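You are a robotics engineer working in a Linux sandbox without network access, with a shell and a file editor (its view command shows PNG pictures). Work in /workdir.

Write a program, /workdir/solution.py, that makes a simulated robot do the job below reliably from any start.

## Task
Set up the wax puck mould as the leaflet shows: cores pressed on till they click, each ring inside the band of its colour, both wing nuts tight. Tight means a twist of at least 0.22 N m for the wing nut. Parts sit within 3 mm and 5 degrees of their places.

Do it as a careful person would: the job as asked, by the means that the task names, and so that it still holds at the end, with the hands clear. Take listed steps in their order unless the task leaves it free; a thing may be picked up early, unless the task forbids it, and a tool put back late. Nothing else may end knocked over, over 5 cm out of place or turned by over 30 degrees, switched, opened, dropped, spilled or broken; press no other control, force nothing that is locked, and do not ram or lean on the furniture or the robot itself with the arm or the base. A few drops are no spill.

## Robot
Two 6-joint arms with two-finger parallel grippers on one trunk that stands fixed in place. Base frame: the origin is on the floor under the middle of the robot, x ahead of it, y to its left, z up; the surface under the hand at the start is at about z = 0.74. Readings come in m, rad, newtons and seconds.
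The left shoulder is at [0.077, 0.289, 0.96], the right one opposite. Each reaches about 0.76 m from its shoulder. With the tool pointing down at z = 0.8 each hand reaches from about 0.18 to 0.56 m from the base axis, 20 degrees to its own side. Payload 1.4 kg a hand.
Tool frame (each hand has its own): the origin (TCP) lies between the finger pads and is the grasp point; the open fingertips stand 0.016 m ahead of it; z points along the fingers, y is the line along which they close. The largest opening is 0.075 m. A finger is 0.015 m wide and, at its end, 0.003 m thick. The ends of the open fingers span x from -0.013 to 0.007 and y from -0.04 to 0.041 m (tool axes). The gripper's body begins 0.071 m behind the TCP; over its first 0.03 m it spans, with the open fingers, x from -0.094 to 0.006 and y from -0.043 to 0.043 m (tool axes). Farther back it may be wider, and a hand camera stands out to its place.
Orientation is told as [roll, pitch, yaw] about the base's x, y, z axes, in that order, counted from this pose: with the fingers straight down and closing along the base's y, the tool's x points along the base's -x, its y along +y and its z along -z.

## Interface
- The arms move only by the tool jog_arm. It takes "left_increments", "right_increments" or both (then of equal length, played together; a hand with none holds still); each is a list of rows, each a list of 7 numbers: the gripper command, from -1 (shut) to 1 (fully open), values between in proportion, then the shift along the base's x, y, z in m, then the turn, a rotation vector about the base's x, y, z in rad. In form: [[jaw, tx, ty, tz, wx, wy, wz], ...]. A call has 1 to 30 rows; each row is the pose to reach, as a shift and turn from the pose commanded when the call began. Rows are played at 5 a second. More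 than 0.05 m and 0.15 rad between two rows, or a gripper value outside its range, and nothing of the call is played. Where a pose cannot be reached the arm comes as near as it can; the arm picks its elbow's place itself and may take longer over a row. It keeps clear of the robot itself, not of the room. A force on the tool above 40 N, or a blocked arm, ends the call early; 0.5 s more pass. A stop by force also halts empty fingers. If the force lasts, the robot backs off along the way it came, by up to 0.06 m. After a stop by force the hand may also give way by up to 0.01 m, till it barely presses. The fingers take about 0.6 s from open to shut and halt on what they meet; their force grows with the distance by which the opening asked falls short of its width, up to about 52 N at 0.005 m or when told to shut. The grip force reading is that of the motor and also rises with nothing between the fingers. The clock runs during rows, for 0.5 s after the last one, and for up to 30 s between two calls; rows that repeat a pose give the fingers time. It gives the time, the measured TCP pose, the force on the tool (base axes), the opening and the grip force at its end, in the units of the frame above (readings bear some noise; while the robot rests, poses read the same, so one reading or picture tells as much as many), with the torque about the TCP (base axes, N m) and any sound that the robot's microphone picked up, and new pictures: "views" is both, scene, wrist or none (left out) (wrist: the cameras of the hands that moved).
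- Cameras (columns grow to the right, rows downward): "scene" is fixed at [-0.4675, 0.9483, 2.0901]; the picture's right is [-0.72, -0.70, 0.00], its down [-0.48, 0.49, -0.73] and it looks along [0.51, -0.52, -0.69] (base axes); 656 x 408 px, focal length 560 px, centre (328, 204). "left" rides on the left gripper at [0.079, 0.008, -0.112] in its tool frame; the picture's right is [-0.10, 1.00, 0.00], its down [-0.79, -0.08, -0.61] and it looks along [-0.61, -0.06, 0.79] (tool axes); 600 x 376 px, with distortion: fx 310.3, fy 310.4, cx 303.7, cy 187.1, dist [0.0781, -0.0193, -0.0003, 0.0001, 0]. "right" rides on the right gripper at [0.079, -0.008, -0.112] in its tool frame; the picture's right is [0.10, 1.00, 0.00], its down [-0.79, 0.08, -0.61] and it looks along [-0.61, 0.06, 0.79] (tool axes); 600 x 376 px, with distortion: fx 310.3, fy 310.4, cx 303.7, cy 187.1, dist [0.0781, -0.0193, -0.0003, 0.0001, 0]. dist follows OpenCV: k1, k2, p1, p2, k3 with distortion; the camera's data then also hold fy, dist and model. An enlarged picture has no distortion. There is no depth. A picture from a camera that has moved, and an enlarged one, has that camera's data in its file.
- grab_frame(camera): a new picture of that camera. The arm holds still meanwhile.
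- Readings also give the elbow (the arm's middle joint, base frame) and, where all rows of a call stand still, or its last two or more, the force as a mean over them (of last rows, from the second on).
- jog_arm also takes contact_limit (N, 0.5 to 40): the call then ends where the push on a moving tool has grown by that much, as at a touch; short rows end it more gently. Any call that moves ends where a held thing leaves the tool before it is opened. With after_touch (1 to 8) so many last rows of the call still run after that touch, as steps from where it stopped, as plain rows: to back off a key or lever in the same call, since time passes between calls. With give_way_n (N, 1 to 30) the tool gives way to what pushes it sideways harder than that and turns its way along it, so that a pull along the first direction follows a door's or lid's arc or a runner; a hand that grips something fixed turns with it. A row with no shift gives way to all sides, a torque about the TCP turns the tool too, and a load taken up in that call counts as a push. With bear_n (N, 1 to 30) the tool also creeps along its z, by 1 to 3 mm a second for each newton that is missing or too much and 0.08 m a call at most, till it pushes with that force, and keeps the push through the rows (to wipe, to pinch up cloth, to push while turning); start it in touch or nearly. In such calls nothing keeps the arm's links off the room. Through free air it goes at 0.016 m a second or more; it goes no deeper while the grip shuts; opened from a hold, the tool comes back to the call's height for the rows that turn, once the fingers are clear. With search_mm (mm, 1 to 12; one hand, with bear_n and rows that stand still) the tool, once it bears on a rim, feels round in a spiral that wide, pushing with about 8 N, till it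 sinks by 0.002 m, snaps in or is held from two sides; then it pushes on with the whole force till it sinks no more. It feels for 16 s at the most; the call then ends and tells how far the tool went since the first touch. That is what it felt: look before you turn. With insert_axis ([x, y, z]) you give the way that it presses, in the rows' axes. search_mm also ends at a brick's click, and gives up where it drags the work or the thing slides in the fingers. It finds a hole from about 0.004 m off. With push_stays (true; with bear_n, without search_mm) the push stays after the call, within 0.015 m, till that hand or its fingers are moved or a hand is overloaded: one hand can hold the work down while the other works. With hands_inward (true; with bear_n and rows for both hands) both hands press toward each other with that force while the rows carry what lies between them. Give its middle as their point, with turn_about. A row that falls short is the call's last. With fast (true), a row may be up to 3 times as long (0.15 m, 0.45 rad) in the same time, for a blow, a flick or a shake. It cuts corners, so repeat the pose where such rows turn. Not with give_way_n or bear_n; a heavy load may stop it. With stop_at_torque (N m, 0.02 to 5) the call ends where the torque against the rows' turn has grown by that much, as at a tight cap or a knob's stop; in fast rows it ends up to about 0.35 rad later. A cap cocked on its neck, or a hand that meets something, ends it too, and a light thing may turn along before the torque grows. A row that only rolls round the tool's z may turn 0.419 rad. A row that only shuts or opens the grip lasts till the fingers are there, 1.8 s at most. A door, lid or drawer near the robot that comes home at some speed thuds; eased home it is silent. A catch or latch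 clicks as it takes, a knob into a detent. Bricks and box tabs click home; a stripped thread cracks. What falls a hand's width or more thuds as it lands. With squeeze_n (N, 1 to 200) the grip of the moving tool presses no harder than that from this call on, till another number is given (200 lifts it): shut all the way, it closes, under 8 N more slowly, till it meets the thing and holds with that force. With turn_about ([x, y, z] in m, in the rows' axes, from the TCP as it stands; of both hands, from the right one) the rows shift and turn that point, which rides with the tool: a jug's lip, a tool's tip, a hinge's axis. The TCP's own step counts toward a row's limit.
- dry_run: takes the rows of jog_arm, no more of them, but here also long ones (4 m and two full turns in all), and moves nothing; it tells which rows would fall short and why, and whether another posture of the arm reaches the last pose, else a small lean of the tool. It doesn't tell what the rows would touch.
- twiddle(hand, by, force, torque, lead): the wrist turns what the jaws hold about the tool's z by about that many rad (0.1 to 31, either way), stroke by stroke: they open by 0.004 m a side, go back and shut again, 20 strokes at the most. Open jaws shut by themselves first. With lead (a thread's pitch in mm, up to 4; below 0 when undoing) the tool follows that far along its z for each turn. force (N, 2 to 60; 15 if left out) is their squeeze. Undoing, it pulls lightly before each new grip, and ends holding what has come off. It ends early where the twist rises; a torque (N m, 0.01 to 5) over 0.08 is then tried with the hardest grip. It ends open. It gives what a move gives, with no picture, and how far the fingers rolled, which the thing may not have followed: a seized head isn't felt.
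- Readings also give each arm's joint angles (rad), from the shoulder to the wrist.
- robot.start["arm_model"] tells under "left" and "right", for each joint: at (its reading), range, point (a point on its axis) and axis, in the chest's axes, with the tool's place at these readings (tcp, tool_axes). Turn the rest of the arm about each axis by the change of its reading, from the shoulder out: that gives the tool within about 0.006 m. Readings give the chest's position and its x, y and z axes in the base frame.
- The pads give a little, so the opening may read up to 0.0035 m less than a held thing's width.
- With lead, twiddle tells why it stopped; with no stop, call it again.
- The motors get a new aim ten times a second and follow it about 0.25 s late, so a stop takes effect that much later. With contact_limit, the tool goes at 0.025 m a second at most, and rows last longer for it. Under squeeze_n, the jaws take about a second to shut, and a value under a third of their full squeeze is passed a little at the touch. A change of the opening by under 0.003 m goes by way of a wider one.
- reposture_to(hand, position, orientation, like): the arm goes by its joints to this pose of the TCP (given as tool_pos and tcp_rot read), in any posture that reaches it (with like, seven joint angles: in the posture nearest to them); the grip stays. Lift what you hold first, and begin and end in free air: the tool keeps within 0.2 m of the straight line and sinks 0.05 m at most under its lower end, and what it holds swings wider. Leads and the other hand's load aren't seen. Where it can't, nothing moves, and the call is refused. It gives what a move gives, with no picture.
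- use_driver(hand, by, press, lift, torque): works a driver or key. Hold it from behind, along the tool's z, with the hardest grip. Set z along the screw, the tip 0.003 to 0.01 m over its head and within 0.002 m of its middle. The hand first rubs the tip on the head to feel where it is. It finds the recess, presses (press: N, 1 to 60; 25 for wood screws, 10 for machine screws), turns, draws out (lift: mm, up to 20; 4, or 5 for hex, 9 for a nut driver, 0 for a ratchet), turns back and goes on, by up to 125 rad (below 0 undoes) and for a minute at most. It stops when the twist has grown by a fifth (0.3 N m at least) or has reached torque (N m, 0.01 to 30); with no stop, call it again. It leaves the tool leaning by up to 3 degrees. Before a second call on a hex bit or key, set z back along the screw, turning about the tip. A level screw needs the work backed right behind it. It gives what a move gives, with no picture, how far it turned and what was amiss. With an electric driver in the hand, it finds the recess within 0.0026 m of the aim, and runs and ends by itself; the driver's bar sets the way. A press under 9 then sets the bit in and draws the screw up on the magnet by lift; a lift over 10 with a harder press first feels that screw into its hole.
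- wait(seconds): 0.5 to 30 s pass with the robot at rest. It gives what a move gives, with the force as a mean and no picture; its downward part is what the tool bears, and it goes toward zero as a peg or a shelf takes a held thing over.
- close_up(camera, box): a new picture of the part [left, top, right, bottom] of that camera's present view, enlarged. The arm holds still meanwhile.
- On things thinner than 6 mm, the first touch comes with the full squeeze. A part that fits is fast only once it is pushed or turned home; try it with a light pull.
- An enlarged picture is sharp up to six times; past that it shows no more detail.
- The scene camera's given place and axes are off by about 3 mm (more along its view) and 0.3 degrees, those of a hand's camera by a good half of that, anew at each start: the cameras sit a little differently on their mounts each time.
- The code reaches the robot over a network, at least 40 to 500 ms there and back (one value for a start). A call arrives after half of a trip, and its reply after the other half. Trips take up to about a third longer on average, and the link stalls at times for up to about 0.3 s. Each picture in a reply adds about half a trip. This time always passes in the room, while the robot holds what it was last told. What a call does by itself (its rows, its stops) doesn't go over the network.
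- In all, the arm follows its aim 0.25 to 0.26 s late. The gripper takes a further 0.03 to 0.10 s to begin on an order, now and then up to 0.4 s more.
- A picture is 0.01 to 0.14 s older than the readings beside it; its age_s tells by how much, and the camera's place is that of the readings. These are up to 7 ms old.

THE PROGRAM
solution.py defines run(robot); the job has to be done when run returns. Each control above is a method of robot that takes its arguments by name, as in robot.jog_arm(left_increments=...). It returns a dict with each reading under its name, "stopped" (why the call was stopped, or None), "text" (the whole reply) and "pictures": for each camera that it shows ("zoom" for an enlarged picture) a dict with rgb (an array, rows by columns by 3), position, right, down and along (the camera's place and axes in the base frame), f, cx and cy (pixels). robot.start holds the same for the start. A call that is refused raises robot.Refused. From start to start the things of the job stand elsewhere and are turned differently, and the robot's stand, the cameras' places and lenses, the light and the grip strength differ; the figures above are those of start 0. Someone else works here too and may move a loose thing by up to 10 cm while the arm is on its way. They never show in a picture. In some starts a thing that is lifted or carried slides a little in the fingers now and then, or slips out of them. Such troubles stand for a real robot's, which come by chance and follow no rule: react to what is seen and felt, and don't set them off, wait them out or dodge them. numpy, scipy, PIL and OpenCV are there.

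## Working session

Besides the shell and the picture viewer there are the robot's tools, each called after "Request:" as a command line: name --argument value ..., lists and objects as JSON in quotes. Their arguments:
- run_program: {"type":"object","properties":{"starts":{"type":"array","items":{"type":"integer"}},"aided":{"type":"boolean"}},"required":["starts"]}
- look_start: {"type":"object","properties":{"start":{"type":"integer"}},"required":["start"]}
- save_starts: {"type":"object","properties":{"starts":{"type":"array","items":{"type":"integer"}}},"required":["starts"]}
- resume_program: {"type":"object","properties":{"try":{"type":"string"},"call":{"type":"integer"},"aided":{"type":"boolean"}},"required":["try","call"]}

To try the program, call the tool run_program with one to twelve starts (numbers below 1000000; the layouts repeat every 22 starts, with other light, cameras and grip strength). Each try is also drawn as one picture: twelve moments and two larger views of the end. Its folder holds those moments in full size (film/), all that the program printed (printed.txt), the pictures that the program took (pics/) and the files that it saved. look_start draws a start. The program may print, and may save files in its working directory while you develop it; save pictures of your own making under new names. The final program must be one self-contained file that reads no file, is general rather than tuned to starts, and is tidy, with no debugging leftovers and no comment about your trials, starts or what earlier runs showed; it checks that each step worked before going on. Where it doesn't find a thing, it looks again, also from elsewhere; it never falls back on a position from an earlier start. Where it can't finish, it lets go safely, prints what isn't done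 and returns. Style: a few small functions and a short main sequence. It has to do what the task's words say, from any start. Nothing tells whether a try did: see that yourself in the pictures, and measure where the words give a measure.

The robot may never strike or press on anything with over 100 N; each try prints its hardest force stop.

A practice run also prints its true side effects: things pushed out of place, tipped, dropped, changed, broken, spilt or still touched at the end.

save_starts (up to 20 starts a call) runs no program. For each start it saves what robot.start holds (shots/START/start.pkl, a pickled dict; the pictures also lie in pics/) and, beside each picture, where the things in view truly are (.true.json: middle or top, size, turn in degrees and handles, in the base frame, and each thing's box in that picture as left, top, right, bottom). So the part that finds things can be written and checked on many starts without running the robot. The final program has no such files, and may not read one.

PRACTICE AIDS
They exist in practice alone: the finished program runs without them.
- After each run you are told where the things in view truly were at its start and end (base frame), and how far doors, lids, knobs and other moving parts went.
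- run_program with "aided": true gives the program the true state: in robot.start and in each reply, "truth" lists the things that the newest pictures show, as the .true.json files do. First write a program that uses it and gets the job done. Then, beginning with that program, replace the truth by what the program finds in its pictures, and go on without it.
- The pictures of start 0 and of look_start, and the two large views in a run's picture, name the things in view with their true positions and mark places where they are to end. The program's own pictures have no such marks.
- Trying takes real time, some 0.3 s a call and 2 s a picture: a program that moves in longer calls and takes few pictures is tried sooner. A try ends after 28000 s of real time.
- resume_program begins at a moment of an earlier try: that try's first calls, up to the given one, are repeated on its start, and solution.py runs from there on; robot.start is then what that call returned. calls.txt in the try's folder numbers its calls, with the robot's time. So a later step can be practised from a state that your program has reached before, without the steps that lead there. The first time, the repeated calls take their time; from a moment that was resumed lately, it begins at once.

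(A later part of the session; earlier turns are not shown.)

```bash
cd /workdir && cat src/f_find.py src/g_work.py
```

```text
# ---------------------------------------------------------------- finding things

def doubt(across, upward, tilt, yaw):
    """How far a pose may be off, given in mm and rad."""
    return [across * MM, across * MM, upward * MM, tilt, tilt, yaw]


def overviews(bench, attempt):
    """Enlarged pictures that cover the table, taken from a little elsewhere at each attempt."""
    views = []
    for arm in bench.arms:
        for x, lean in (.49, .25), (.42, .12), (.33, .03), (.21, 0):
            arm.opening = WIDE_OPEN
            arm.travel(shift([x, (.3 - .08 * np.sin(2 * attempt)) * arm.side, 1.01]) @ hand_frame(0, lean))
            views += [arm.look(box) for box in ([0, 0, 310, 194], [290, 0, 600, 194])]
        arm.park()
    return views


def find_base(views):
    found = [thing for view in views for thing in sightings(view, BASE, [BASE_TOP], doubt(12, 12, .06, .06))]
    return [levelled(up(BASE_TOP - thing.pose[2, 3]) @ thing.pose) for thing in likeliest(found)[:1]]


def viewpoints(arm, base):
    """Tool poses within reach from which the hand's camera sees the base from all sides."""
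    for yaw, lean, distance in (0, .55, .24), (-.6, .4, .33), (-1.2, 0, .22), (0, -.15, .3), (.6, .1, .2), (1.2, .3, .3):
        steps = np.arange(25)
        eyes = place_of(arm.mount) + np.outer(distance + .003 * steps, [-.42, 0, .91])
        poses = shift(place_of(base)) @ hand_frame(arm.bearing(base) + yaw * .95 ** steps, lean + .03 * steps) @ shift(-eyes)
        poses[:, 2, 3] = np.maximum(poses[:, 2, 3], TRAVEL_HEIGHT)
        yield poses[np.argmax(arm.leeway(poses) > .006)]


def camera_mount(arm, view):
    """The camera's pose on the tool, from where it sees the open fingers."""
    fingers = locate(view, view.pose @ inv(arm.mounts_read[0]), finger_edges, doubt(2, 2, .002, .002))[0]
    return inv(fingers) @ view.pose


def calibrate(arm, base, slack):
    """Fits an arm's errors to views of the base, whose pose may be off by slack; returns the base's pose."""
    def misfit(values):
        joints, seen, weights = map(np.array, zip(*sights))
        error, step = np.split(values * sizes, [-6])
        poses = true_tool_pose(arm.side, joints, error) @ arm.mount @ seen
        return np.r_[(step_between(nudged(base, step), poses)[:, None] @ weights).ravel(), values]

    sizes = np.r_[ERROR_SIZES, slack, slack, 0, 0, 0, 2 * slack]
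    values, step, sights, mounts = 0 * sizes, np.zeros(6), [], []
    for pose in viewpoints(arm, base):
        arm.travel(pose)
        view = arm.look()
        seen = locate(view, nudged(base, step), band_edges, doubt(13, 13, .05, .05))[0]
        seen, share, information = locate(view, seen, band_edges, doubt(2, 4, .03, .03))
        mounts.append(camera_mount(arm, view))
        arm.mount = median_pose(mounts)
        if share > .55:
            covariance = inv(information) + np.diag(np.square(doubt(.5, .5, .001, .001)))
            sights.append((arm.joints + arm.lash, inv(view.pose) @ seen, np.linalg.cholesky(inv(covariance))))
            values = least_squares(misfit, values).x
            arm.error, step = np.split(values * sizes, [-6])
        debug('cal', round(share, 2), sights and round(norm(misfit(values)), 1))
    debug(arm.error * 1000, step * 1000, step_between(arm.mount, np.array(mounts)) * 1000)
    arm.park()
    if len(sights) < 4 or norm(misfit(values)) > 15:
        arm.error = 0 * ERROR_SIZES
        raise Failed(f"the {arm.name} hand's views of the base don't agree")
    return nudged(base, step)


def get_bearings(bench, attempt):
    """Finds the base and calibrates both arms on it."""
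    found = (not attempt and find_base(bench.first_views)) or find_base(overviews(bench, attempt))
    if not found:
        raise Failed("the base is not in sight")
    near, far = sorted(bench.arms, key=lambda arm: -arm.side * found[0][1, 3])
    bench.base = calibrate(far, calibrate(near, found[0], .05), 0)


def take_stock(bench, attempt):
    """Finds all the parts that are not fitted yet; after a mishap they may also lie on the base."""
    views = overviews(bench, attempt)
    for base in find_base(views) if attempt else []:
        bench.base = base @ turn(Z, np.pi * (base[:3, 0] @ bench.base[:3, 0] < 0))
    bench.loose = []
    for kind in filter(bench.free_seats, SEATS):
        feet = {kind.foot, TABLE, BASE_TOP, BASE_TOP + kind.seat} if attempt else {kind.foot}
        taken = [bench.seat(*fitted) for fitted in bench.fitted if fitted[0] is kind]
        found = [thing for view in views for thing in sightings(view, kind, feet, doubt(2, 5, .01, .07))
                 if all(norm(place_of(thing.pose - seat)[:2]) > .03 for seat in taken)]
        bench.loose += likeliest(found)[:len(bench.free_seats(kind))]
        debug(kind.name, [(round(t.score, 2), place_of(t.pose).round(3).tolist()) for t in likeliest(found)[:6]])
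    bench.board += [[*place_of(thing.pose), .045] for thing in bench.loose if thing.kind is DISC and not attempt]


def see(arm, kind, pose, unsure, edges=None):
    """A close look at a thing near a pose: where it is."""
    view = arm.look_at(place_of(pose @ up(kind.height / 2)), 1.15 * max(kind.radius, kind.height / 2) + 3 * unsure[0])
    seen, share, _ = locate(view, pose, edges or kind.edges, [*unsure[:5], unsure[5] if kind.oblong else .001])
    debug_fit(arm, kind.name, view, pose, seen, share, edges or kind.edges)
    if share < .3:
        raise Failed(f"the {kind.name} is not where it was")
    return seen


def see_held(arm, kind, held):
    """Where a thing sits in the hand, given where it was last."""
    def edges(eye):
        outline = kind.edges(eye)
        return outline[(abs(carried(held, outline[:, :3])[:, 1]) < kind.width / 2 - .0012) | (kind is PLATE)]

    if not arm.holds(kind):
        raise Failed(f"the {kind.name} is not in the hand")
    seen = see(arm, kind, arm.pose @ held, doubt(1, 1, .02, .05), edges)
    return inv(arm.pose) @ seen


def mould_edges(fitted, eye):
    """The edges that tell where the base is: those of the plate once it is on, till then of the bands and rings."""
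    def edges(kind, at):
        seat = np.array([*at, kind.seat])
        return kind.edges(eye - seat) + np.r_[seat, np.zeros(6)]

    if (PLATE, (0, 0)) in fitted:
        return edges(PLATE, (0, 0))
    outline = np.vstack([band_edges(eye)] + [edges(kind, at) for kind, at in fitted if kind in RINGS.values()])
    sight = eye - outline[:, :3]
    rays = outline[:, None, :3] + np.linspace(.003, .04, 12)[:, None] * (sight / sight[:, 2:])[:, None]
    parts = [(*at, kind.seat + kind.height, kind.radius) for kind, at in fitted]
    return outline[clearance(rays, parts) > -MM] if parts else outline


def see_mould(bench, arm):
    """Brings the base's pose up to date, as this arm sees it from here."""
    def edges(eye):
        outline = mould_edges(bench.fitted, eye)
        return outline[view.shows(carried(bench.base, outline[:, :3])) | (np.arange(len(outline)) % 20 == 0)]

    view = arm.look()
    seen, share, _ = locate(view, bench.base, edges, doubt(3, 2, .005, .01))
    debug_fit(arm, 'mould', view, bench.base, seen, share, edges)
    if share < .35:
        raise Failed("the base is not where it was")
    bench.base = seen


def see_stud(bench, arm, at):
    """How far the top of a stud is from where the plate suggests (base's axes)."""
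    top = bench.base @ shift([*at, .053])
    view = arm.look_at(place_of(top), .012)
    seen, share, _ = locate(view, top, stud_edges, doubt(1.2, .2, .001, .001))
    debug_fit(arm, 'stud', view, top, seen, share, stud_edges)
    return place_of(inv(top) @ seen) * (share > .3)


# ---------------------------------------------------------------- moving parts

def pick(bench, plan):
    """Grips a thing and lifts it; returns where it sits in the hand."""
    arm, kind = plan.arm, plan.thing.kind
    over = max(kind.height - kind.tips, .012)
    arm.opening = plan.opening
    arm.travel(up(over + .022) @ plan.start @ plan.grasp)
    pose = levelled(see(arm, kind, plan.start, doubt(5, 4, .01, .1)))
    arm.settle(up(over + .005) @ pose @ plan.grasp, 2 * MM)
    for _ in range(3):
        arm.settle(up(.003) @ pose @ plan.grasp, MM)
        arm.push(pose @ plan.grasp, [0, 1.5 * (kind is WASHER)])
        seen = see(arm, kind, pose, doubt(1, 1, .005, .03))
        pose, held = levelled(seen), inv(arm.pose) @ seen
        debug('  grasp miss', place_of(plan.grasp @ held) * 1000)
        if (abs(place_of(plan.grasp @ held)) < [.0015, .003, max(.002, kind.tips / 3)]).all():
            break
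    arm.grip(0, kind.squeeze)
    bench.carrying = plan
    held[1, 3] = 0
    if kind is NUT:
        square = held @ turn(Z, np.arctan2(-held[1, 0], held[1, 1]))
        held = inv(arm.pose) @ see(arm, kind, arm.pose @ square, doubt(1.5, .5, .005, .2))
    held = see_held(arm, kind, held)
    lift = [arm.station(up(height) @ pose @ plan.grasp) + arm.strain(held, kind.weight * Z) for height in (0, .03)]
    arm.play(arm.way(lift, .01))
    return held


def let_go(bench, arm, kind):
    bench.carrying = None
    arm.grip(kind.width + .012)
    arm.aim = None
    clear = up(kind.height + .012) @ arm.pose
    arm.go(clear, shift(-.04 * clear[:3, 2] * [1, 1, 0]) @ clear, pace=.012)


def put_down(bench, plan, spot, held):
    arm, kind = plan.arm, plan.thing.kind
    arm.travel(up(.025) @ spot @ inv(held))
    arm.go(up(.008) @ spot @ inv(held))
    arm.push(spot @ inv(held), [0, kind.weight + 1.5, kind.weight + .5], held)
    let_go(bench, arm, kind)
    plan.thing.pose = see(arm, kind, spot, doubt(3, 3, .01, .1))


def peck(arm, kind, aim, held):
    """Touches a held part down on its guide with a slight wiggle; returns its pose, less the guide's height."""
    arm.push(up(kind.entry) @ aim @ inv(held), [-1.5, 2.5, 2.5, 2.5, 2.5], held, .005, [0, 0, 1.5, -1.5, 0])
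    return up(-kind.entry) @ arm.pose @ held


def slip_on(bench, plan, held):
    """Brings a held part over its seat and feels it onto its guide; returns the pose to press it to, and its hold."""
    arm, kind = plan.arm, plan.thing.kind
    on_base, drift = inv(bench.base) @ plan.end, np.zeros(3)
    arm.travel(up(kind.entry + .03 - .018 * plan.lean) @ plan.end @ inv(held))
    for k in range(30):
        if k % 3 == 1 or k == 0:
            held = see_held(arm, kind, held)
            if kind is not PLATE:
                see_mould(bench, arm)
        if k == 0:
            on_base = shift(see_stud(bench, arm, plan.at) if plan.at in STUDS else drift) @ on_base
            arm.go(up(kind.entry + .006) @ bench.base @ on_base @ inv(held), pace=.005)
        spot = shift(kind.play * np.sqrt(max(k - 2, 0)) * turn(Z, 2.4 * k)[:3, 0]) @ bench.base @ on_base
        miss = place_of(peck(arm, kind, shift(drift) @ spot, held) - spot)
        debug('  peck', k, *[(turn(Z, -arm.bearing(spot))[:3, :3] @ v * 1000).round(1) for v in (place_of(spot - bench.base @ on_base), miss + place_of(spot - bench.base @ on_base))])
        if miss[2] < -.003:
            return shift(drift) @ spot, held
        drift -= .6 * miss * [1, 1, 0]
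    raise Failed(f"the {kind.name} does not go on")


def press_home(arm, kind, aim, held):
    arm.push(aim @ inv(held), [1, kind.weight + 1.5], held)
    if kind is CORE:
        for force in 6, 10, 15:
            if not arm.reply.get("heard"):
                arm.push(aim @ inv(held), [force], held, .012)
    if kind is NUT:
        turning = [arm.station(aim @ turn(Z, -angle) @ inv(held)) for angle in SPINS[1:FIRST_TWIST + 1]]
        arm.play(arm.way(turning + arm.strain(held, -2 * Z), .01), True)
        aim = aim @ turn(Z, -SPINS[FIRST_TWIST])
    debug('  pressed', step_between(aim, arm.pose @ held) * 1000)
    arm.push(aim @ inv(held), [kind.weight + .3], held, .012)


def check_seated(bench, arm, kind, at):
    if kind is not PLATE:
        see_mould(bench, arm)
    seat = bench.seat(kind, at)
    seen = see(arm, kind, seat, doubt(1, 2, .02, 1 if kind is NUT else .02))
    if norm(place_of(seen - seat)) > .004 or tilt_of(inv(seat) @ seen) > .08:
        raise Failed(f"the {kind.name} does not sit in its place")


def move(bench, plan):
    """Carries out a plan and checks the outcome."""
    if np.isinf(plan.cost):
        raise Failed("a part or its place is out of reach")
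    arm, kind = plan.arm, plan.thing.kind
    debug('MOVE', kind.name, arm.name, plan.at, 'cost %.1f lean %.2f' % (plan.cost, plan.lean), place_of(plan.start), '#%d' % (len(arm.robot.LOG) - 1))
    bench.arms[arm.side > 0].park()
    if kind is PLATE and plan.at:              # once held, it hides the base from the camera
        on_base = inv(bench.base) @ plan.end
        arm.travel(up(.03) @ plan.end @ plan.grasp @ shift(.05 * plan.lean * (X - Z)))
        see_mould(bench, arm)
        plan.end = bench.base @ on_base
    held = pick(bench, plan)
    if plan.at:
        press_home(arm, kind, *slip_on(bench, plan, held))
        let_go(bench, arm, kind)
        check_seated(bench, arm, kind, plan.at)
        bench.loose.remove(plan.thing)
        bench.fitted.append((kind, plan.at))
    else:
        put_down(bench, plan, plan.end, held)


def free_hands(bench):
    """Puts back what a hand still holds and draws both hands back."""
    plan, bench.carrying = bench.carrying, None
    if plan and plan.arm.holds(plan.thing.kind):
        put_down(bench, plan, plan.start, inv(plan.grasp))
    for arm in bench.arms:
        if arm.opening < .025:
            arm.grip(max(arm.read("finger_gap") + .012, .028))
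        arm.park()


def make_room(bench):
    for thing in bench.loose:
        if shut_in(bench, thing):
            move(bench, cheapest(best_plan(bench, thing, bench.cylinders(thing), spot) for spot in free_spots(bench, thing)[:4]))


def assemble(bench):
    for kind in SEATS:
        while bench.free_seats(kind):
            move(bench, next_move(bench, kind))
```

```bash
cd /workdir && cat src/h_nuts.py src/y_main.py src/z_dev.py dev/mk.sh dev/ed.py dev/sm.py dev/off.py dev/pl.py
```

```text
# ---------------------------------------------------------------- tightening the nuts
# The half-open fingers stand on either side of the hub and push the wings round, like a slotted key.

ROLL = 1.87
TWIST = .45                        # N m at the wrist, whose own friction takes a part of it


def key_pose(arm, nut, floor, roll):
    """The tool's pose round a nut's hub at this roll of the wrist, leaning no more than the reach asks for."""
    frames = hand_frame(arm.bearing(nut), np.arange(0, .7, .01)) @ turn(Z, -roll)
    tools = shift(place_of(nut) + .006 * Z) @ frames @ shift(np.outer(np.clip(.01 * frames[:, 2, 0], -.003, .003), X))
    lowest = carried(tools, grid([-.0075, .0075], [-.0105, .0105], [.016]))[..., 2].min(1)
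    tools = tools @ up((max(floor + .001, nut[2, 3] - .002) - lowest) / frames[:, 2, 2])
    return tools[np.argmax(np.minimum(arm.leeway(tools), .005))]


def wind(arm, nut, floor):
    """Rolls the wrist to its end, in small steps once the nut resists; tells if the nut withstood the full twist."""
    resists = False
    for _ in range(60):
        rolls = [arm.aimed[5] - .04] if resists else np.linspace(arm.aimed[5], -ROLL, 9)[1:]
        keys = np.array([key_pose(arm, nut, floor, roll) @ up(.002) for roll in rolls])
        with suppress(Failed):
            arm.play(arm.way(arm.joints_to(keys)[0], .03), True, stop_at_torque=.4)
        twist, stop = arm.read("torque") @ -arm.pose[:3, 2], arm.reply["stopped"] or ""
        debug('  turned', round(arm.joints[5], 2), round(twist, 2))
        if stop and "torque" not in stop and "left the tool" not in stop:
            raise Failed(stop)
        if twist > TWIST or arm.aimed[5] < .02 - ROLL:
            break
        resists = "torque" in stop or twist > .12
    return twist > TWIST


def stroke(arm, nut, floor):
    """Turns a nut by up to half a turn; returns its pose then, and whether it is tight."""
    def wings(nut):
        return wrapped(yaw_of(nut) - arm.bearing(nut) - .55, np.pi) + .55

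    roll = wings(nut)
    rows = arm.way([arm.station(key_pose(arm, nut, floor, min(roll, ROLL)) @ up(-.028))], .1, .39)
    arm.play(np.vstack([rows, rows[-1]]), fast=True)
    nut = levelled(see(arm, NUT, nut, doubt(1.2, 1.5, .003, 1)))
    key = key_pose(arm, nut, floor, min(roll + wrapped(wings(nut) - roll, np.pi), ROLL))
    arm.go(key @ up(-.018), key, pace=.008)
    if norm(place_of(arm.pose - key)) > .005:
        arm.go(key)
    debug('  key', round(roll, 2), 'tilt', round(np.pi - tilt_of(key), 2), (step_between(key, arm.pose)[:3] * 1000).round(1), 'height', round((nut[2, 3] - floor) * 1000, 1))
    if norm(place_of(arm.pose - key)) > .009:
        raise Failed("the fingers do not get round the nut")
    arm.grip(.018)
    tight = wind(arm, nut, floor) and nut[2, 3] - floor < .004
    nut = shift(place_of(nut)) @ turn(Z, arm.bearing(nut) + arm.joints[5] + .4)
    arm.aim, arm.opening = None, .028
    arm.go(arm.pose @ up(-.028))
    return nut, tight


def tighten(bench, at):
    """Turns a nut till it is down on its washer and withstands the full twist."""
    floor = bench.seat(WASHER, at) @ up(WASHER.height)
    arm, other = sorted(bench.arms, key=lambda arm: -arm.side * floor[1, 3])
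    debug('TIGHTEN', at, arm.name, '#%d' % (len(arm.robot.LOG) - 1))
    other.park()
    arm.opening = .028
    arm.travel(key_pose(arm, floor, floor[2, 3], 0) @ up(-.045))
    see_mould(bench, arm)
    floor = bench.seat(WASHER, at) @ up(WASHER.height)
    bench.fitted.remove((NUT, at))
    nut = levelled(see(arm, NUT, floor @ up(.004), doubt(2, 3, .003, 1)))
    bench.fitted.append((NUT, at))
    for _ in range(24):
        nut, tight = stroke(arm, nut, floor[2, 3])
        if tight:
            return bench.tight.add(at)
    raise Failed("a wing nut does not get tight")


# ---------------------------------------------------------------- the job

PATIENCE = 4                       # setbacks in a row, with no step done between them


def left_to_do(bench):
    parts = [f"{len(bench.free_seats(kind))} x {kind.name} not fitted" for kind in SEATS if bench.free_seats(kind)]
    return parts + [f"{len(STUDS) - len(bench.tight)} x wing nut not tight"] * (len(bench.tight) < len(STUDS))


def run(robot):
    bench, setbacks = Bench(robot), []
    while setbacks.count(left_to_do(bench)) < PATIENCE:
        try:
            free_hands(bench)
            if bench.base is None:
                get_bearings(bench, len(setbacks))
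            take_stock(bench, len(setbacks))
            make_room(bench)
            assemble(bench)
            for at in *STUDS, STUDS[0]:
                tighten(bench, at)
            free_hands(bench)
            return print("The mould is set up.")
        except (Failed, robot.Refused) as trouble:
            print("Setback:", trouble)
            setbacks.append(left_to_do(bench))
    print("Not done:", ", ".join(left_to_do(bench)))
    with suppress(Failed, robot.Refused):
        free_hands(bench)

# ---- development only
import pickle, time, builtins, traceback, resource
cv2.setNumThreads(1)
np.set_printoptions(precision=3,suppress=True,linewidth=200,legacy='1.25')
class Logged:
    def __init__(s,robot):
        s._r=robot; s.start=robot.start; s.Refused=robot.Refused; s.LOG=[]; s._log('start',{},robot.start); s.truth=robot.start.get('truth')
    def _log(s,name,kw,rep):
        d={k:v for k,v in rep.items() if k!='pictures'}
        if rep.get('pictures'): d['pics']={c:{**p,'rgb':cv2.imencode('.jpg',p['rgb'],[cv2.IMWRITE_JPEG_QUALITY,97,cv2.IMWRITE_JPEG_SAMPLING_FACTOR,cv2.IMWRITE_JPEG_SAMPLING_FACTOR_444])[1]} for c,p in rep['pictures'].items()}
        if rep.get('truth'): s.truth=rep['truth']
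        s.LOG.append((name,kw,d))
    def note(s,**kw): s.LOG[-1][2].setdefault('note',{}).update(kw)
    def save(s): pickle.dump(s.LOG,open('log.pkl','wb'))
    def __getattr__(s,name):
        def f(**kw):
            rep=getattr(s._r,name)(**kw); s._log(name,kw,rep)
            if rep.get('stopped'): debug('  #%d stopped:'%(len(s.LOG)-1),rep['stopped'])
            if rep.get('heard'): debug('  #%d heard'%(len(s.LOG)-1),rep['heard'])
            return rep
        return f
_look=Arm.look
def _look2(self,*a,**k):
    v=_look(self,*a,**k); self.robot.note(pose=v.pose.copy(),tool=self.pose,arm=self.name,joints=self.joints,error=self.error.copy(),args=a); return v
Arm.look=_look2
_dbg=open('debug.txt','w',buffering=1)
def print(*a): builtins.print('#%d'%(len(ROBOT.LOG)-1),*a); debug('#%d'%(len(ROBOT.LOG)-1),*a)
def debug(*a): builtins.print(*a,file=_dbg)
def debug_fit(arm,name,view,guess,fit,share,edges):
    arm.robot.note(kind=name,fit=fit,guess=guess,share=share,outline=outline_of(edges,view,fit))
    debug('  #%d see %s %.2f'%(len(arm.robot.LOG)-1,name,share),(step_between(guess,fit)*1000).round(1))
def state_of(b):
    return dict(arms=[{k:v for k,v in vars(a).items() if k not in('robot','reply','whole')} for a in b.arms],base=b.base,board=b.board,loose=[(t.kind.name,t.pose) for t in b.loose],fitted=[(k.name,at) for k,at in b.fitted])
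def _keep(f):
    def g(bench,*a): ROBOT.note(state=pickle.dumps(state_of(bench))); return f(bench,*a)
    return g
move,tighten,take_stock=_keep(move),_keep(tighten),_keep(take_stock)
_run=run
def run(robot):
    global ROBOT
    ROBOT=Logged(robot); t=time.process_time()
    try: (globals().get('go') or _run)(ROBOT)
    finally: ROBOT.save(); debug('cpu',round(time.process_time()-t),resource.getrusage(0).ru_maxrss//1000)
def restore(robot,run,call):
    L=pickle.load(open(f'/workdir/runs/{run}/log.pkl','rb')); st=pickle.loads(L[call][2]['note']['state'])
    robot.start={**L[0][2],'pictures':{c:{**p,'rgb':cv2.imdecode(p['rgb'],1)} for c,p in L[0][2]['pics'].items()}}
    b=Bench(robot); rep=robot.wait(seconds=.5); K={k.name:k for k in SEATS}
    for a,s in zip(b.arms,st['arms']): vars(a).update(s); a.reply=rep; a.joints=joints_for(a.side,a.reading())[0]
    b.base,b.board,b.loose,b.fitted=st['base'],st['board'],[Thing(K[n],p) for n,p in st['loose']],[(K[n],at) for n,at in st['fitted']]
    return b
cd /workdir; cat src/[a-y]_*.py src/z_dev.py ${1:+dev/$1.py} > solution.py
def ed(f,*pairs):
    p='/workdir/src/'+f+'.py'; s=open(p).read()
    for a,b in zip(pairs[::2],pairs[1::2]):
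        assert s.count(a)==1,(f,s.count(a),a)
        s=s.replace(a,b)
    open(p,'w').write(s)
def fn(f,name,new):
    """replace a top-level function or a method"""
    import re
    p='/workdir/src/'+f+'.py'; s=open(p).read()
    m=re.search(r'^( *)def %s\(.*\n(?:(?:\1 +.*)?\n)*'%name,s,re.M); assert m,name
    tail=m.group(0)[len(m.group(0).rstrip('\n')):]
    open(p,'w').write(s[:m.start()]+(new.strip('\n')+tail if new else '')+s[m.end():])
import sys,glob,re
for a in sys.argv[1:]:
  for r in sorted(glob.glob(f'/workdir/runs/{a}*/debug.txt')):
    out=[]; t=open(r).read()
    for blk in re.split(r'^(?=MOVE|TIGHTEN)',t,flags=re.M)[1:]:
        h=blk.split('\n')[0]; n=h.split()[-1]
        if h[0]=='M':
            m=re.match(r'MOVE (.*) (left|right) (.*) cost (\S+) lean (\S+)',h); s='%s%s%s%s:%d'%(m[1][:2],m[2][0].upper(),'*' if m[3]=='None' else '',m[5][1:3],blk.count('peck'))
        else: s='T%d'%blk.count('  key')
        if 'Setback' in blk: s+='!'+n
        out.append(s)
    print(r.split('/')[-2],' '.join(out),t.strip().split('\n')[-1][:8])
# offline helpers: from off import *
import glob,sys
for _f in sorted(glob.glob('/workdir/src/[a-y]_*.py')): exec(compile(open(_f).read(),_f,'exec'))
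import pickle,time
from vis0 import show
np.set_printoptions(precision=2,suppress=True,linewidth=200)
def load(run):
    r=sorted(glob.glob(f'/workdir/runs/{run}*/log.pkl'))[0] if '_' not in run else f'/workdir/runs/{run}/log.pkl'
    return pickle.load(open(r,'rb'))
def view_of(d):
    p=dict(list(d['pics'].values())[0])
    if p['rgb'].ndim<3: p['rgb']=cv2.imdecode(p['rgb'],1)
    v=View(p); v.note=d.get('note',{})
    if 'pose' in v.note: v.pose=v.note['pose']
    return v
def rect(v,T,w,h,res):
    g=grid(-np.arange(-h/2,h/2,res),np.arange(-w/2,w/2,res),[0])[:,[1,0,2]]
    return sample(v.rgb,v.pixels(carried(T,g)),0).reshape(len(np.arange(-h/2,h/2,res)),-1,3).copy()
def overlay(v,pose,outline,im=None,col=(255,0,255)):
    im=v.rgb.copy() if im is None else im
    for q in v.pixels(carried(pose,outline[:,:3])): cv2.circle(im,(int(q[0]*16),int(q[1]*16)),14,col,-1,cv2.LINE_8,4)
    return im
def rd(d,n='left'):
    spin = Rotation.from_euler("xyz", d[n+"_tcp_rot"]).as_rotvec()
    return shift(d[n+"_tool_pos"]) @ turn(spin) @ DOWN
def raw(d):
    p=dict(list(d['pics'].values())[0])
    if p['rgb'].ndim<3: p['rgb']=cv2.imdecode(p['rgb'],1)
    return View(p)
KINDS_={k.name:k for k in [*SEATS,BASE]}
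def pics(L,ks,cols=3,sc=1,dots=True):
    ims=[]
    for k in ks:
        if 'pics' not in L[k][2]: continue
        v=view_of(L[k][2]); im=v.rgb
        if dots and 'fit' in v.note: im=overlay(v,v.note['fit'],v.note['outline'])
        im=im.astype(np.uint8); cv2.putText(im,str(k),(3,14),0,.5,(255,255,0)); ims.append(im)
    show(ims,cols,sc)
from off import *
import json,types
def layout(k):
    S=pickle.load(open(f'/workdir/shots/{k}/start.pkl','rb')); T=[]
    for f in sorted(glob.glob(f'/workdir/shots/{k}/pics/*.true.json'))[::-1]:
        for t in json.load(open(f))['things']:
            if not any(u['centre']==t['centre'] for u in T):
                im=S['pictures'][f.split('_')[-1].split('.')[0]]['rgb']; b=t.get('box',[0,0,9,9]); t['rb']=np.subtract(*im[max(b[1],0):b[3],max(b[0],0):b[2]].reshape(-1,3).mean(0)[[0,2]]/np.median(im,(0,1))[[0,2]]); T.append(t)
    b=Bench(types.SimpleNamespace(start=S))
    N={'stamp disc':DISC,'mould core':CORE,'clamp plate':PLATE,'thick washer':WASHER,'wing nut':NUT,'mould base':BASE}
    rings=sorted([t for t in T if t['name']=='mould ring'],key=lambda t:-t['rb'])
    for t in T:
        kind=N.get(t['name']) or (RINGS['orange' if rings.index(t)<2 else 'teal'] if t in rings else None)
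        if kind is None: continue
        P=shift([*t['centre'][:2],kind.foot])@turn(Z,np.radians(t['yaw']))
        if kind is BASE: b.base=P
        else: b.loose.append(Thing(kind,P))
        if kind is DISC: b.board.append([*place_of(P),.045])
    return b
def one(k):
    b=layout(k); out=[]; t0=time.time()
    if k==11: b.base=shift([-.038,0,0])@b.base
    for t in b.loose:
        if shut_in(b,t):
            p=best_plan(b,t,b.cylinders(t),free_spots(b,t)[0]); out.append('ASIDE %s %.1f/%d'%(t.kind.name,p.cost,round(np.degrees(np.pi-tilt_of(p.grasp))))); t.pose=p.end
    for kind in SEATS:
        for it in range(9):
            if not b.free_seats(kind) or not any(t.kind is kind for t in b.loose): break
            try: p=next_move(b,kind)
            except Failed as e: out.append(str(e)); break
            if p.arm is None: out.append('NONE '+kind.name); break
            if p.cost>2.5 or not p.at: out.append('%s%s%s %.1f/%d'%(kind.name[:2],p.arm.name[0].upper(),'' if p.at else '*STAGE',p.cost,round(np.degrees(np.pi-tilt_of(p.grasp)))))
            if p.at: b.loose.remove(p.thing); b.fitted.append((kind,p.at))
            else: p.thing.pose=p.end
    return '%d (%ds): '%(k,time.time()-t0)+' '.join(out)
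if __name__=='__main__':
    from multiprocessing import Pool
    for r in Pool(2).imap(one,[int(a) for a in sys.argv[1:]] or range(22)): print(r)
```

```bash
cd /workdir && python3 dev/sm.py 032 031 && ls runs | tail -30 && nproc && free -g && sed -n '/TIGHTEN/,$p' runs/032_start4/debug.txt | head -150
```

```text
032_start1 diL.6:0!#54 diL.6:0!#94 diL.6:2 diL.4:2 diL.0:1 diL.4:1 coL.6:1!#222 coL.0:1 coR.6:1 coL.7:1 coL.4:1 orL.4:0!#369 orL.4:0!#407 wiL*.4:0!#451 orL.4:0!#480 cpu 291 
032_start12 waR*.6:0 diL.7:3 diR.7:1 diL.5:1 diR.4:1 coR.4:1 coR.4:1 coR.0:1 coR.1:1 orL.5:0!#260 orL.5:1 orR.4:2 teR.7:4 teR.5:2 clR.6:1 waR.4:1 waR.2:1 wiR.5:1 wiR.2:4 T14!#508 T2 T14 T1 cpu 163 
032_start19 diL.7:2 diR.7:0!#79 diR.7:0!#120 diR.4:0!#149 diR.5:0!#178 cpu 196 
032_start2 diL.3:1 diL.2:2 diL.0:3 diL.0:1 coL.7:1 coR.7:1 coL.4:1 coL.0:1 orL.7:5 orL.5:1 teL.2:1 teL.0:0!#337 teL.0:2 clR.6:1 waL.3:0!#427 waL.3:1 waL.1:1 wiR.4:1 wiL.2:6 T14 T13 T1 cpu 172 
032_start3 diL.4:1 diR.4:1 diL.3:1 diR.2:1 coR.3:0!#138 coR.2:1 coR.0:1 coR.0:1!#221 cpu 233 
032_start4 diR.4:1 diR.2:1 diR.2:1 diR.0:1 coR.6:2 coR.0:1 coR.2:1 coR.0:1 orR.7:14 orR.1:3 teL.7:1 teR.4:6 clR.5:3 waR.0:2 waR.1:1 wiR.1:2 wiR.0:1 T14 T13 T1 cpu 116 
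032_start5 wiR*.7:0!#54 diL.7:2 diL.5:3 diL.4:2 diL.3:2 coR.7:2 coR.5:1 coR.4:1 coR.2:1 orL.7:4 orR.5:2!#318 cpu 206 
032_start6 diL.7:1 diR.7:1 diL.5:1 diR.4:1 coR.6:2 coR.3:1 coR.4:1 coR.2:1 orL*.4:0!#227 orL*.6:0 orL.6:1 orR.4:4 teL.7:1 teR.5:3 clR.4:1 waR.6:1 waR.2:1 wiL.7:30!#451 wiL.7:30!#551 wiL.7:30!#655 wiL.7:17 wiR.2:1 T13 T14 T1 cpu 197 
032_start7 diR.5:4 diL.3:1 diL.2:1 diL.1:1 coR.6:7 coR.4:2 coR.4:4 coR.0:1 orL.5:7 orL.2:4 teL.5:1 teR.2:5 clR.2:1 waR.4:1 waR.0:1 wiR.2:6 wiR.0:2 T14 T13 T1 cpu 115 
032_start9 diL.4:1 diR.4:1 diR.3:2 diR.2:4 coR.7:30!#156 coR.7:30!#259 coR.7:1 coR.4:1 coR.0:1 coR.0:1 orR.6:2 orL.5:1 teR.7:8 teL.6:3 clR.7:1 waR.5:1 waR.0:1 wiR.2:2 wiR.0:1 T15 T13 T1 cpu 214 
031_start16 diR.5:2 diL.4:10 diL.4:1 diL.0:2 coR.8:2 coR.6:2 coR.2:2 coR.1:1 orR.8:0!#257 orR.8:1 orL.6:12 teL.4:5 teR.0:2 clR.3:5 waL.2:6 waR.2:0!#459 waR.2:6 wiL.2:1 wiR.1:1 T14 T14 T1 cpu 206.
031_start21 diL.5:1 diL.3:0!#75 diL.3:0!#112 diL.3:1 diL.4:3 diL.0:1 coL.6:1 coR.4:3 coR.2:3 coR.0:3 orL.6:1 orL.2:1 teL.5:0!#358 teL.6:5 teL.4:5 clR.5:1 waR.7:30!#458 waR.7:1 waR.0:1 wiL.1:1 wiR.0:1 T14 T15 T1!#879 T1!#913 T1 T1!#956 T1 T1!#1000 cpu 359.
023_start21
024_start1
024_start11
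025_start14
025_start16
025_start17
025_start20
025_start3
025_start4
025_start7
025_start9
026_start0
026_start8
027_start0
027_start8
028_start8
029_start8
030_start8
031_start16
031_start21
032_start1
032_start12
032_start19
032_start2
032_start3
032_start4
032_start5
032_start6
032_start7
032_start9
2
               total        used        free      shared  buff/cache   available
Mem:               3           0           3           0           0           3
Swap:              0           0           0
TIGHTEN (0.098, 0) right #518
  #520 see mould 0.86 [-1.3  4.1  0.1  8.7  1.  -0.5]
  #521 see wing nut 0.81 [   1.3    0.8    3.7   -2.6   -0.5 1377.6]
  #523 see wing nut 0.83 [ 0.6 -0.8 -0.5 -3.   0.6  2.7]
  key -0.52 tilt 0.0 [-0.  -0.5 -0.6] height 7.2
  turned -1.72 0.03
  turned -1.72 0.03
  turned -1.72 0.06
  turned -1.72 0.04
  turned -1.73 0.07
  turned -1.73 0.02
  turned -1.72 0.02
  turned -1.72 0.03
  turned -1.72 -0.02
  turned -1.72 -0.02
  turned -1.72 0.04
  turned -1.72 0.01
  turned -1.72 0.05
  turned -1.72 0.03
  turned -1.72 0.02
  turned -1.72 0.02
  turned -1.72 -0.01
  turned -1.72 0.02
  turned -1.72 0.01
  turned -1.72 0.02
  turned -1.73 0.06
  turned -1.72 0.07
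  turned -1.72 0.04
  turned -1.72 0.02
  turned -1.72 0.02
  turned -1.72 0.01
  turned -1.72 0.03
  turned -1.72 0.01
  turned -1.72 0.02
  turned -1.72 0.02
  turned -1.72 0.03
  turned -1.72 0.0
  turned -1.72 -0.01
  turned -1.72 0.01
  turned -1.72 0.02
  turned -1.72 0.01
  turned -1.72 -0.02
  turned -1.72 0.03
  turned -1.72 0.02
  turned -1.72 0.02
  turned -1.72 0.04
  turned -1.72 0.03
  turned -1.71 -0.01
  turned -1.72 -0.03
  turned -1.72 -0.01
  turned -1.72 0.03
  turned -1.72 0.03
  turned -1.72 0.03
  turned -1.72 -0.0
  turned -1.72 0.03
  turned -1.72 -0.0
  turned -1.72 -0.03
  turned -1.72 0.01
  turned -1.72 0.01
  turned -1.73 -0.02
  turned -1.72 -0.01
  turned -1.72 0.01
  turned -1.72 -0.0
  turned -1.72 0.0
  turned -1.72 0.01
  #589 see wing nut 0.80 [ -2.9   1.4  -0.1  -0.1  -1.3 -58.4]
  key 1.82 tilt 0.0 [2.4 1.  4. ] height 7.1
  turned -1.73 0.05
  turned -1.72 0.02
  turned -1.73 0.01
  turned -1.73 0.02
  turned -1.73 0.03
  turned -1.73 0.03
  turned -1.72 0.03
  turned -1.73 0.03
  turned -1.72 0.0
  turned -1.72 0.0
  turned -1.73 0.04
  turned -1.72 0.03
  turned -1.72 0.01
  turned -1.72 0.04
  turned -1.72 0.03
  turned -1.72 0.04
  turned -1.72 0.02
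  turned -1.73 0.01
  turned -1.73 0.0
  turned -1.73 0.04
  turned -1.72 0.0
  turned -1.73 0.04
  turned -1.73 0.03
  turned -1.73 -0.0
  turned -1.73 -0.0
  turned -1.73 0.01
  turned -1.73 0.05
  turned -1.72 0.02
  turned -1.73 -0.01
  turned -1.72 -0.01
  turned -1.73 0.04
  turned -1.72 0.04
  turned -1.73 0.05
  turned -1.73 -0.02
  turned -1.73 0.02
  turned -1.72 0.03
  turned -1.72 0.01
  turned -1.73 -0.01
  turned -1.73 0.07
  turned -1.73 -0.01
  turned -1.72 0.04
  turned -1.73 0.02
  turned -1.73 -0.01
  turned -1.73 -0.01
  turned -1.72 0.02
  turned -1.73 -0.0
  turned -1.73 0.03
  turned -1.73 0.02
  turned -1.72 -0.01
  turned -1.73 0.02
  turned -1.73 0.05
  turned -1.73 0.03
  turned -1.72 -0.02
  turned -1.73 0.05
  turned -1.73 0.0
  turned -1.72 0.01
  turned -1.73 0.0
  turned -1.72 0.03
  turned -1.73 0.03
  turned -1.73 0.01
  #655 see wing nut 0.81 [ -0.2  -0.7  -0.7   0.7  -1.  -79.7]
  key 1.81 tilt 0.0 [2.5 0.4 2.7] height 6.4
  turned -1.73 0.07
  turned -1.73 0.03
  turned -1.73 0.06
  turned -1.73 0.08
  turned -1.73 -0.01
  turned -1.73 0.01
  turned -1.73 0.03
  turned -1.73 0.01
  turned -1.73 0.04
  turned -1.73 0.04
  turned -1.73 -0.01
  turned -1.72 0.01
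  turned -1.73 0.06
  turned -1.73 0.04
  turned -1.73 0.01
  turned -1.73 0.07
  turned -1.73 -0.01
  turned -1.73 0.01
  turned -1.73 0.03
  turned -1.72 0.0
  turned -1.73 0.07
```

```bash
cd /workdir && for s in 4 7; do sed -n '/TIGHTEN/,$p' runs/032_start$s/debug.txt | awk '/turned/{ if ($2==p && $3<.12) next; d=$2-p; if (d<0) d=-d; if (d<0.025 && $3<.12) next; p=$2} {print}' | grep -v "see wing" | tail -62; done
```

```text
  #1372 stopped: stopped in row 3 (right hand): the held thing left the tool; the commanded pose is now the measured one
  turned -1.58 0.01
  turned -1.71 0.21
  turned -1.63 0.05
  #1375 stopped: stopped in row 4 (right hand): the held thing left the tool; the commanded pose is now the measured one
  turned -1.57 0.01
  turned -1.71 0.19
  turned -1.63 0.04
  #1378 stopped: stopped in row 4 (right hand): the held thing left the tool; the commanded pose is now the measured one
  turned -1.57 -0.01
  turned -1.7 0.23
  key 1.84 tilt 0.0 [0.5 1.2 2. ] height -0.3
  #1385 stopped: stopped in row 9 (right hand): the torque grew by the amount asked; the commanded pose is now the measured one
  turned 1.12 0.17
  turned 1.07 0.31
  turned 1.0 0.26
  turned 0.94 0.34
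  turned 0.88 0.28
  turned 0.82 0.31
  turned 0.77 0.3
  turned 0.72 0.3
  turned 0.67 0.48
TIGHTEN (-0.098, 0) right #1394
  #1396 see mould 0.83 [ 1.1 -3.2  0.3 -7.7  0.3 -3.9]
  key -0.48 tilt 0.0 [ 2.4 -0.5  3. ] height 6.7
  turned -1.71 0.02
  key 1.83 tilt 0.0 [ 1.9 -0.9  1.8] height 6.8
  #1469 stopped: stopped in row 4 (right hand): the held thing left the tool; the commanded pose is now the measured one
  turned -1.64 -0.01
  turned -1.73 0.01
  key 1.82 tilt 0.0 [1.4 0.9 2.4] height 6.1
  key 1.82 tilt 0.0 [-1.5  0.8 -2. ] height 5.2
  #1602 stopped: stopped in row 4 (right hand): the held thing left the tool; the commanded pose is now the measured one
  turned -1.64 0.01
  turned -1.72 0.03
  key 1.82 tilt 0.0 [-1.  -0.  -2.4] height 4.6
  key 1.82 tilt 0.0 [ 1.6 -0.5  3.2] height 3.8
  key 1.82 tilt 0.0 [2.2 0.8 2.9] height 3.1
  key 1.82 tilt 0.0 [ 1.  -0.1  3.9] height 2.6
  key 1.82 tilt 0.0 [ 1.2 -0.3  1.1] height 1.8
  key 1.82 tilt 0.0 [1.7 0.1 4. ] height 1.3
  key 1.82 tilt 0.0 [2.6 0.5 4.1] height 0.8
  key 1.82 tilt 0.0 [1.2 0.8 3.4] height -0.2
  key 1.83 tilt 0.0 [0.1 1.4 3.3] height -0.4
  #2195 stopped: stopped in row 28 (right hand): the torque grew by the amount asked; the commanded pose is now the measured one
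  turned -0.97 0.15
  turned -0.89 0.11
  turned -1.69 0.42
  turned -1.63 0.25
  turned -1.52 0.28
  turned -1.42 0.1
  turned -1.68 0.5
TIGHTEN (0.098, 0) right #2202
  #2204 see mould 0.87 [-1.   3.2 -0.5  8.   0.2  2.2]
  key 1.53 tilt 0.0 [-0.7  1.  -0.3] height 0.0
  #2211 stopped: stopped in row 9 (right hand): the torque grew by the amount asked; the commanded pose is now the measured one
  turned 0.76 0.22
  turned 0.74 0.45
  turned 0.7 0.43
  turned 0.66 0.57
#2216 The mould is set up.
cpu 116 374
  turned -1.63 0.07
  turned -1.75 0.21
  turned -1.7 0.08
  #1383 stopped: stopped in row 5 (right hand): the held thing left the tool; the commanded pose is now the measured one
  turned -1.64 0.05
  turned -1.74 0.18
  turned -1.69 0.03
  #1386 stopped: stopped in row 5 (right hand): the held thing left the tool; the commanded pose is now the measured one
  turned -1.64 0.04
  turned -1.74 0.18
  turned -1.7 0.1
  key 1.85 tilt 0.0 [-1.3  0.9  2.2] height -0.3
  #1394 stopped: stopped in row 9 (right hand): the torque grew by the amount asked; the commanded pose is now the measured one
  turned 1.08 0.12
  turned 1.0 0.3
  turned 0.91 0.49
TIGHTEN (-0.098, 0) right #1397
  #1399 see mould 0.70 [-2.3 -1.5 -1.  -0.2  0.9 -2.1]
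  key -0.38 tilt 0.0 [-0.  -1.1 -2. ] height 6.6
  turned -1.7 0.01
  key 1.83 tilt 0.0 [ 1.7 -0.1  0.8] height 7.4
  key 1.83 tilt 0.0 [-0.8  0.2  1.2] height 6.9
  #1538 stopped: stopped in row 4 (right hand): the held thing left the tool; the commanded pose is now the measured one
  turned -1.64 -0.02
  turned -1.7 0.03
  key 1.84 tilt 0.0 [1.6 2.5 2.4] height 6.1
  key 1.84 tilt 0.0 [0.6 2.2 2.3] height 5.5
  key 1.84 tilt 0.0 [1.8 1.1 3.4] height 4.8
  key 1.84 tilt 0.0 [1.8 0.6 0.8] height 4.3
  key 1.84 tilt 0.0 [1.  0.2 1.1] height 3.8
  key 1.85 tilt 0.0 [0.8 1.4 0. ] height 3.1
  key 1.84 tilt 0.0 [1.8 0.9 1.9] height 2.5
  key 1.83 tilt 0.0 [0.7 0.9 2.3] height 1.6
  key 1.84 tilt 0.0 [0.2 1.9 1.6] height 1.3
  #2132 stopped: stopped in row 3 (right hand): the held thing left the tool; the commanded pose is now the measured one
  turned -1.66 0.03
  turned -1.7 0.03
  key 1.84 tilt 0.0 [2.3 1.5 0.8] height 0.4
  #2196 stopped: stopped in row 26 (right hand): the torque grew by the amount asked; the commanded pose is now the measured one
  turned -0.62 0.13
  turned -0.56 0.1
  #2198 stopped: stopped in row 5 (right hand): the torque grew by the amount asked; the commanded pose is now the measured one
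  turned -0.67 0.12
  turned -0.62 0.11
  #2200 stopped: stopped in row 5 (right hand): the torque grew by the amount asked; the commanded pose is now the measured one
  turned -0.72 0.21
  turned -0.68 0.1
  #2202 stopped: stopped in row 5 (right hand): the torque grew by the amount asked; the commanded pose is now the measured one
  turned -0.75 0.17
  turned -0.71 0.12
  #2204 stopped: stopped in row 10 (right hand): the torque grew by the amount asked; the commanded pose is now the measured one
  turned -1.08 0.16
  turned -1.0 0.1
  turned -1.66 0.53
TIGHTEN (0.098, 0) right #2207
  #2209 see mould 0.85 [ 2.2  2.   0.8  0.5 -1.3  2.4]
  key 1.84 tilt 0.0 [-1.1 -0.3 -0.5] height -0.1
  #2216 stopped: stopped in row 10 (right hand): the torque grew by the amount asked; the commanded pose is now the measured one
  turned 1.06 0.27
  turned 1.0 0.56
#2219 The mould is set up.
cpu 115 376
```

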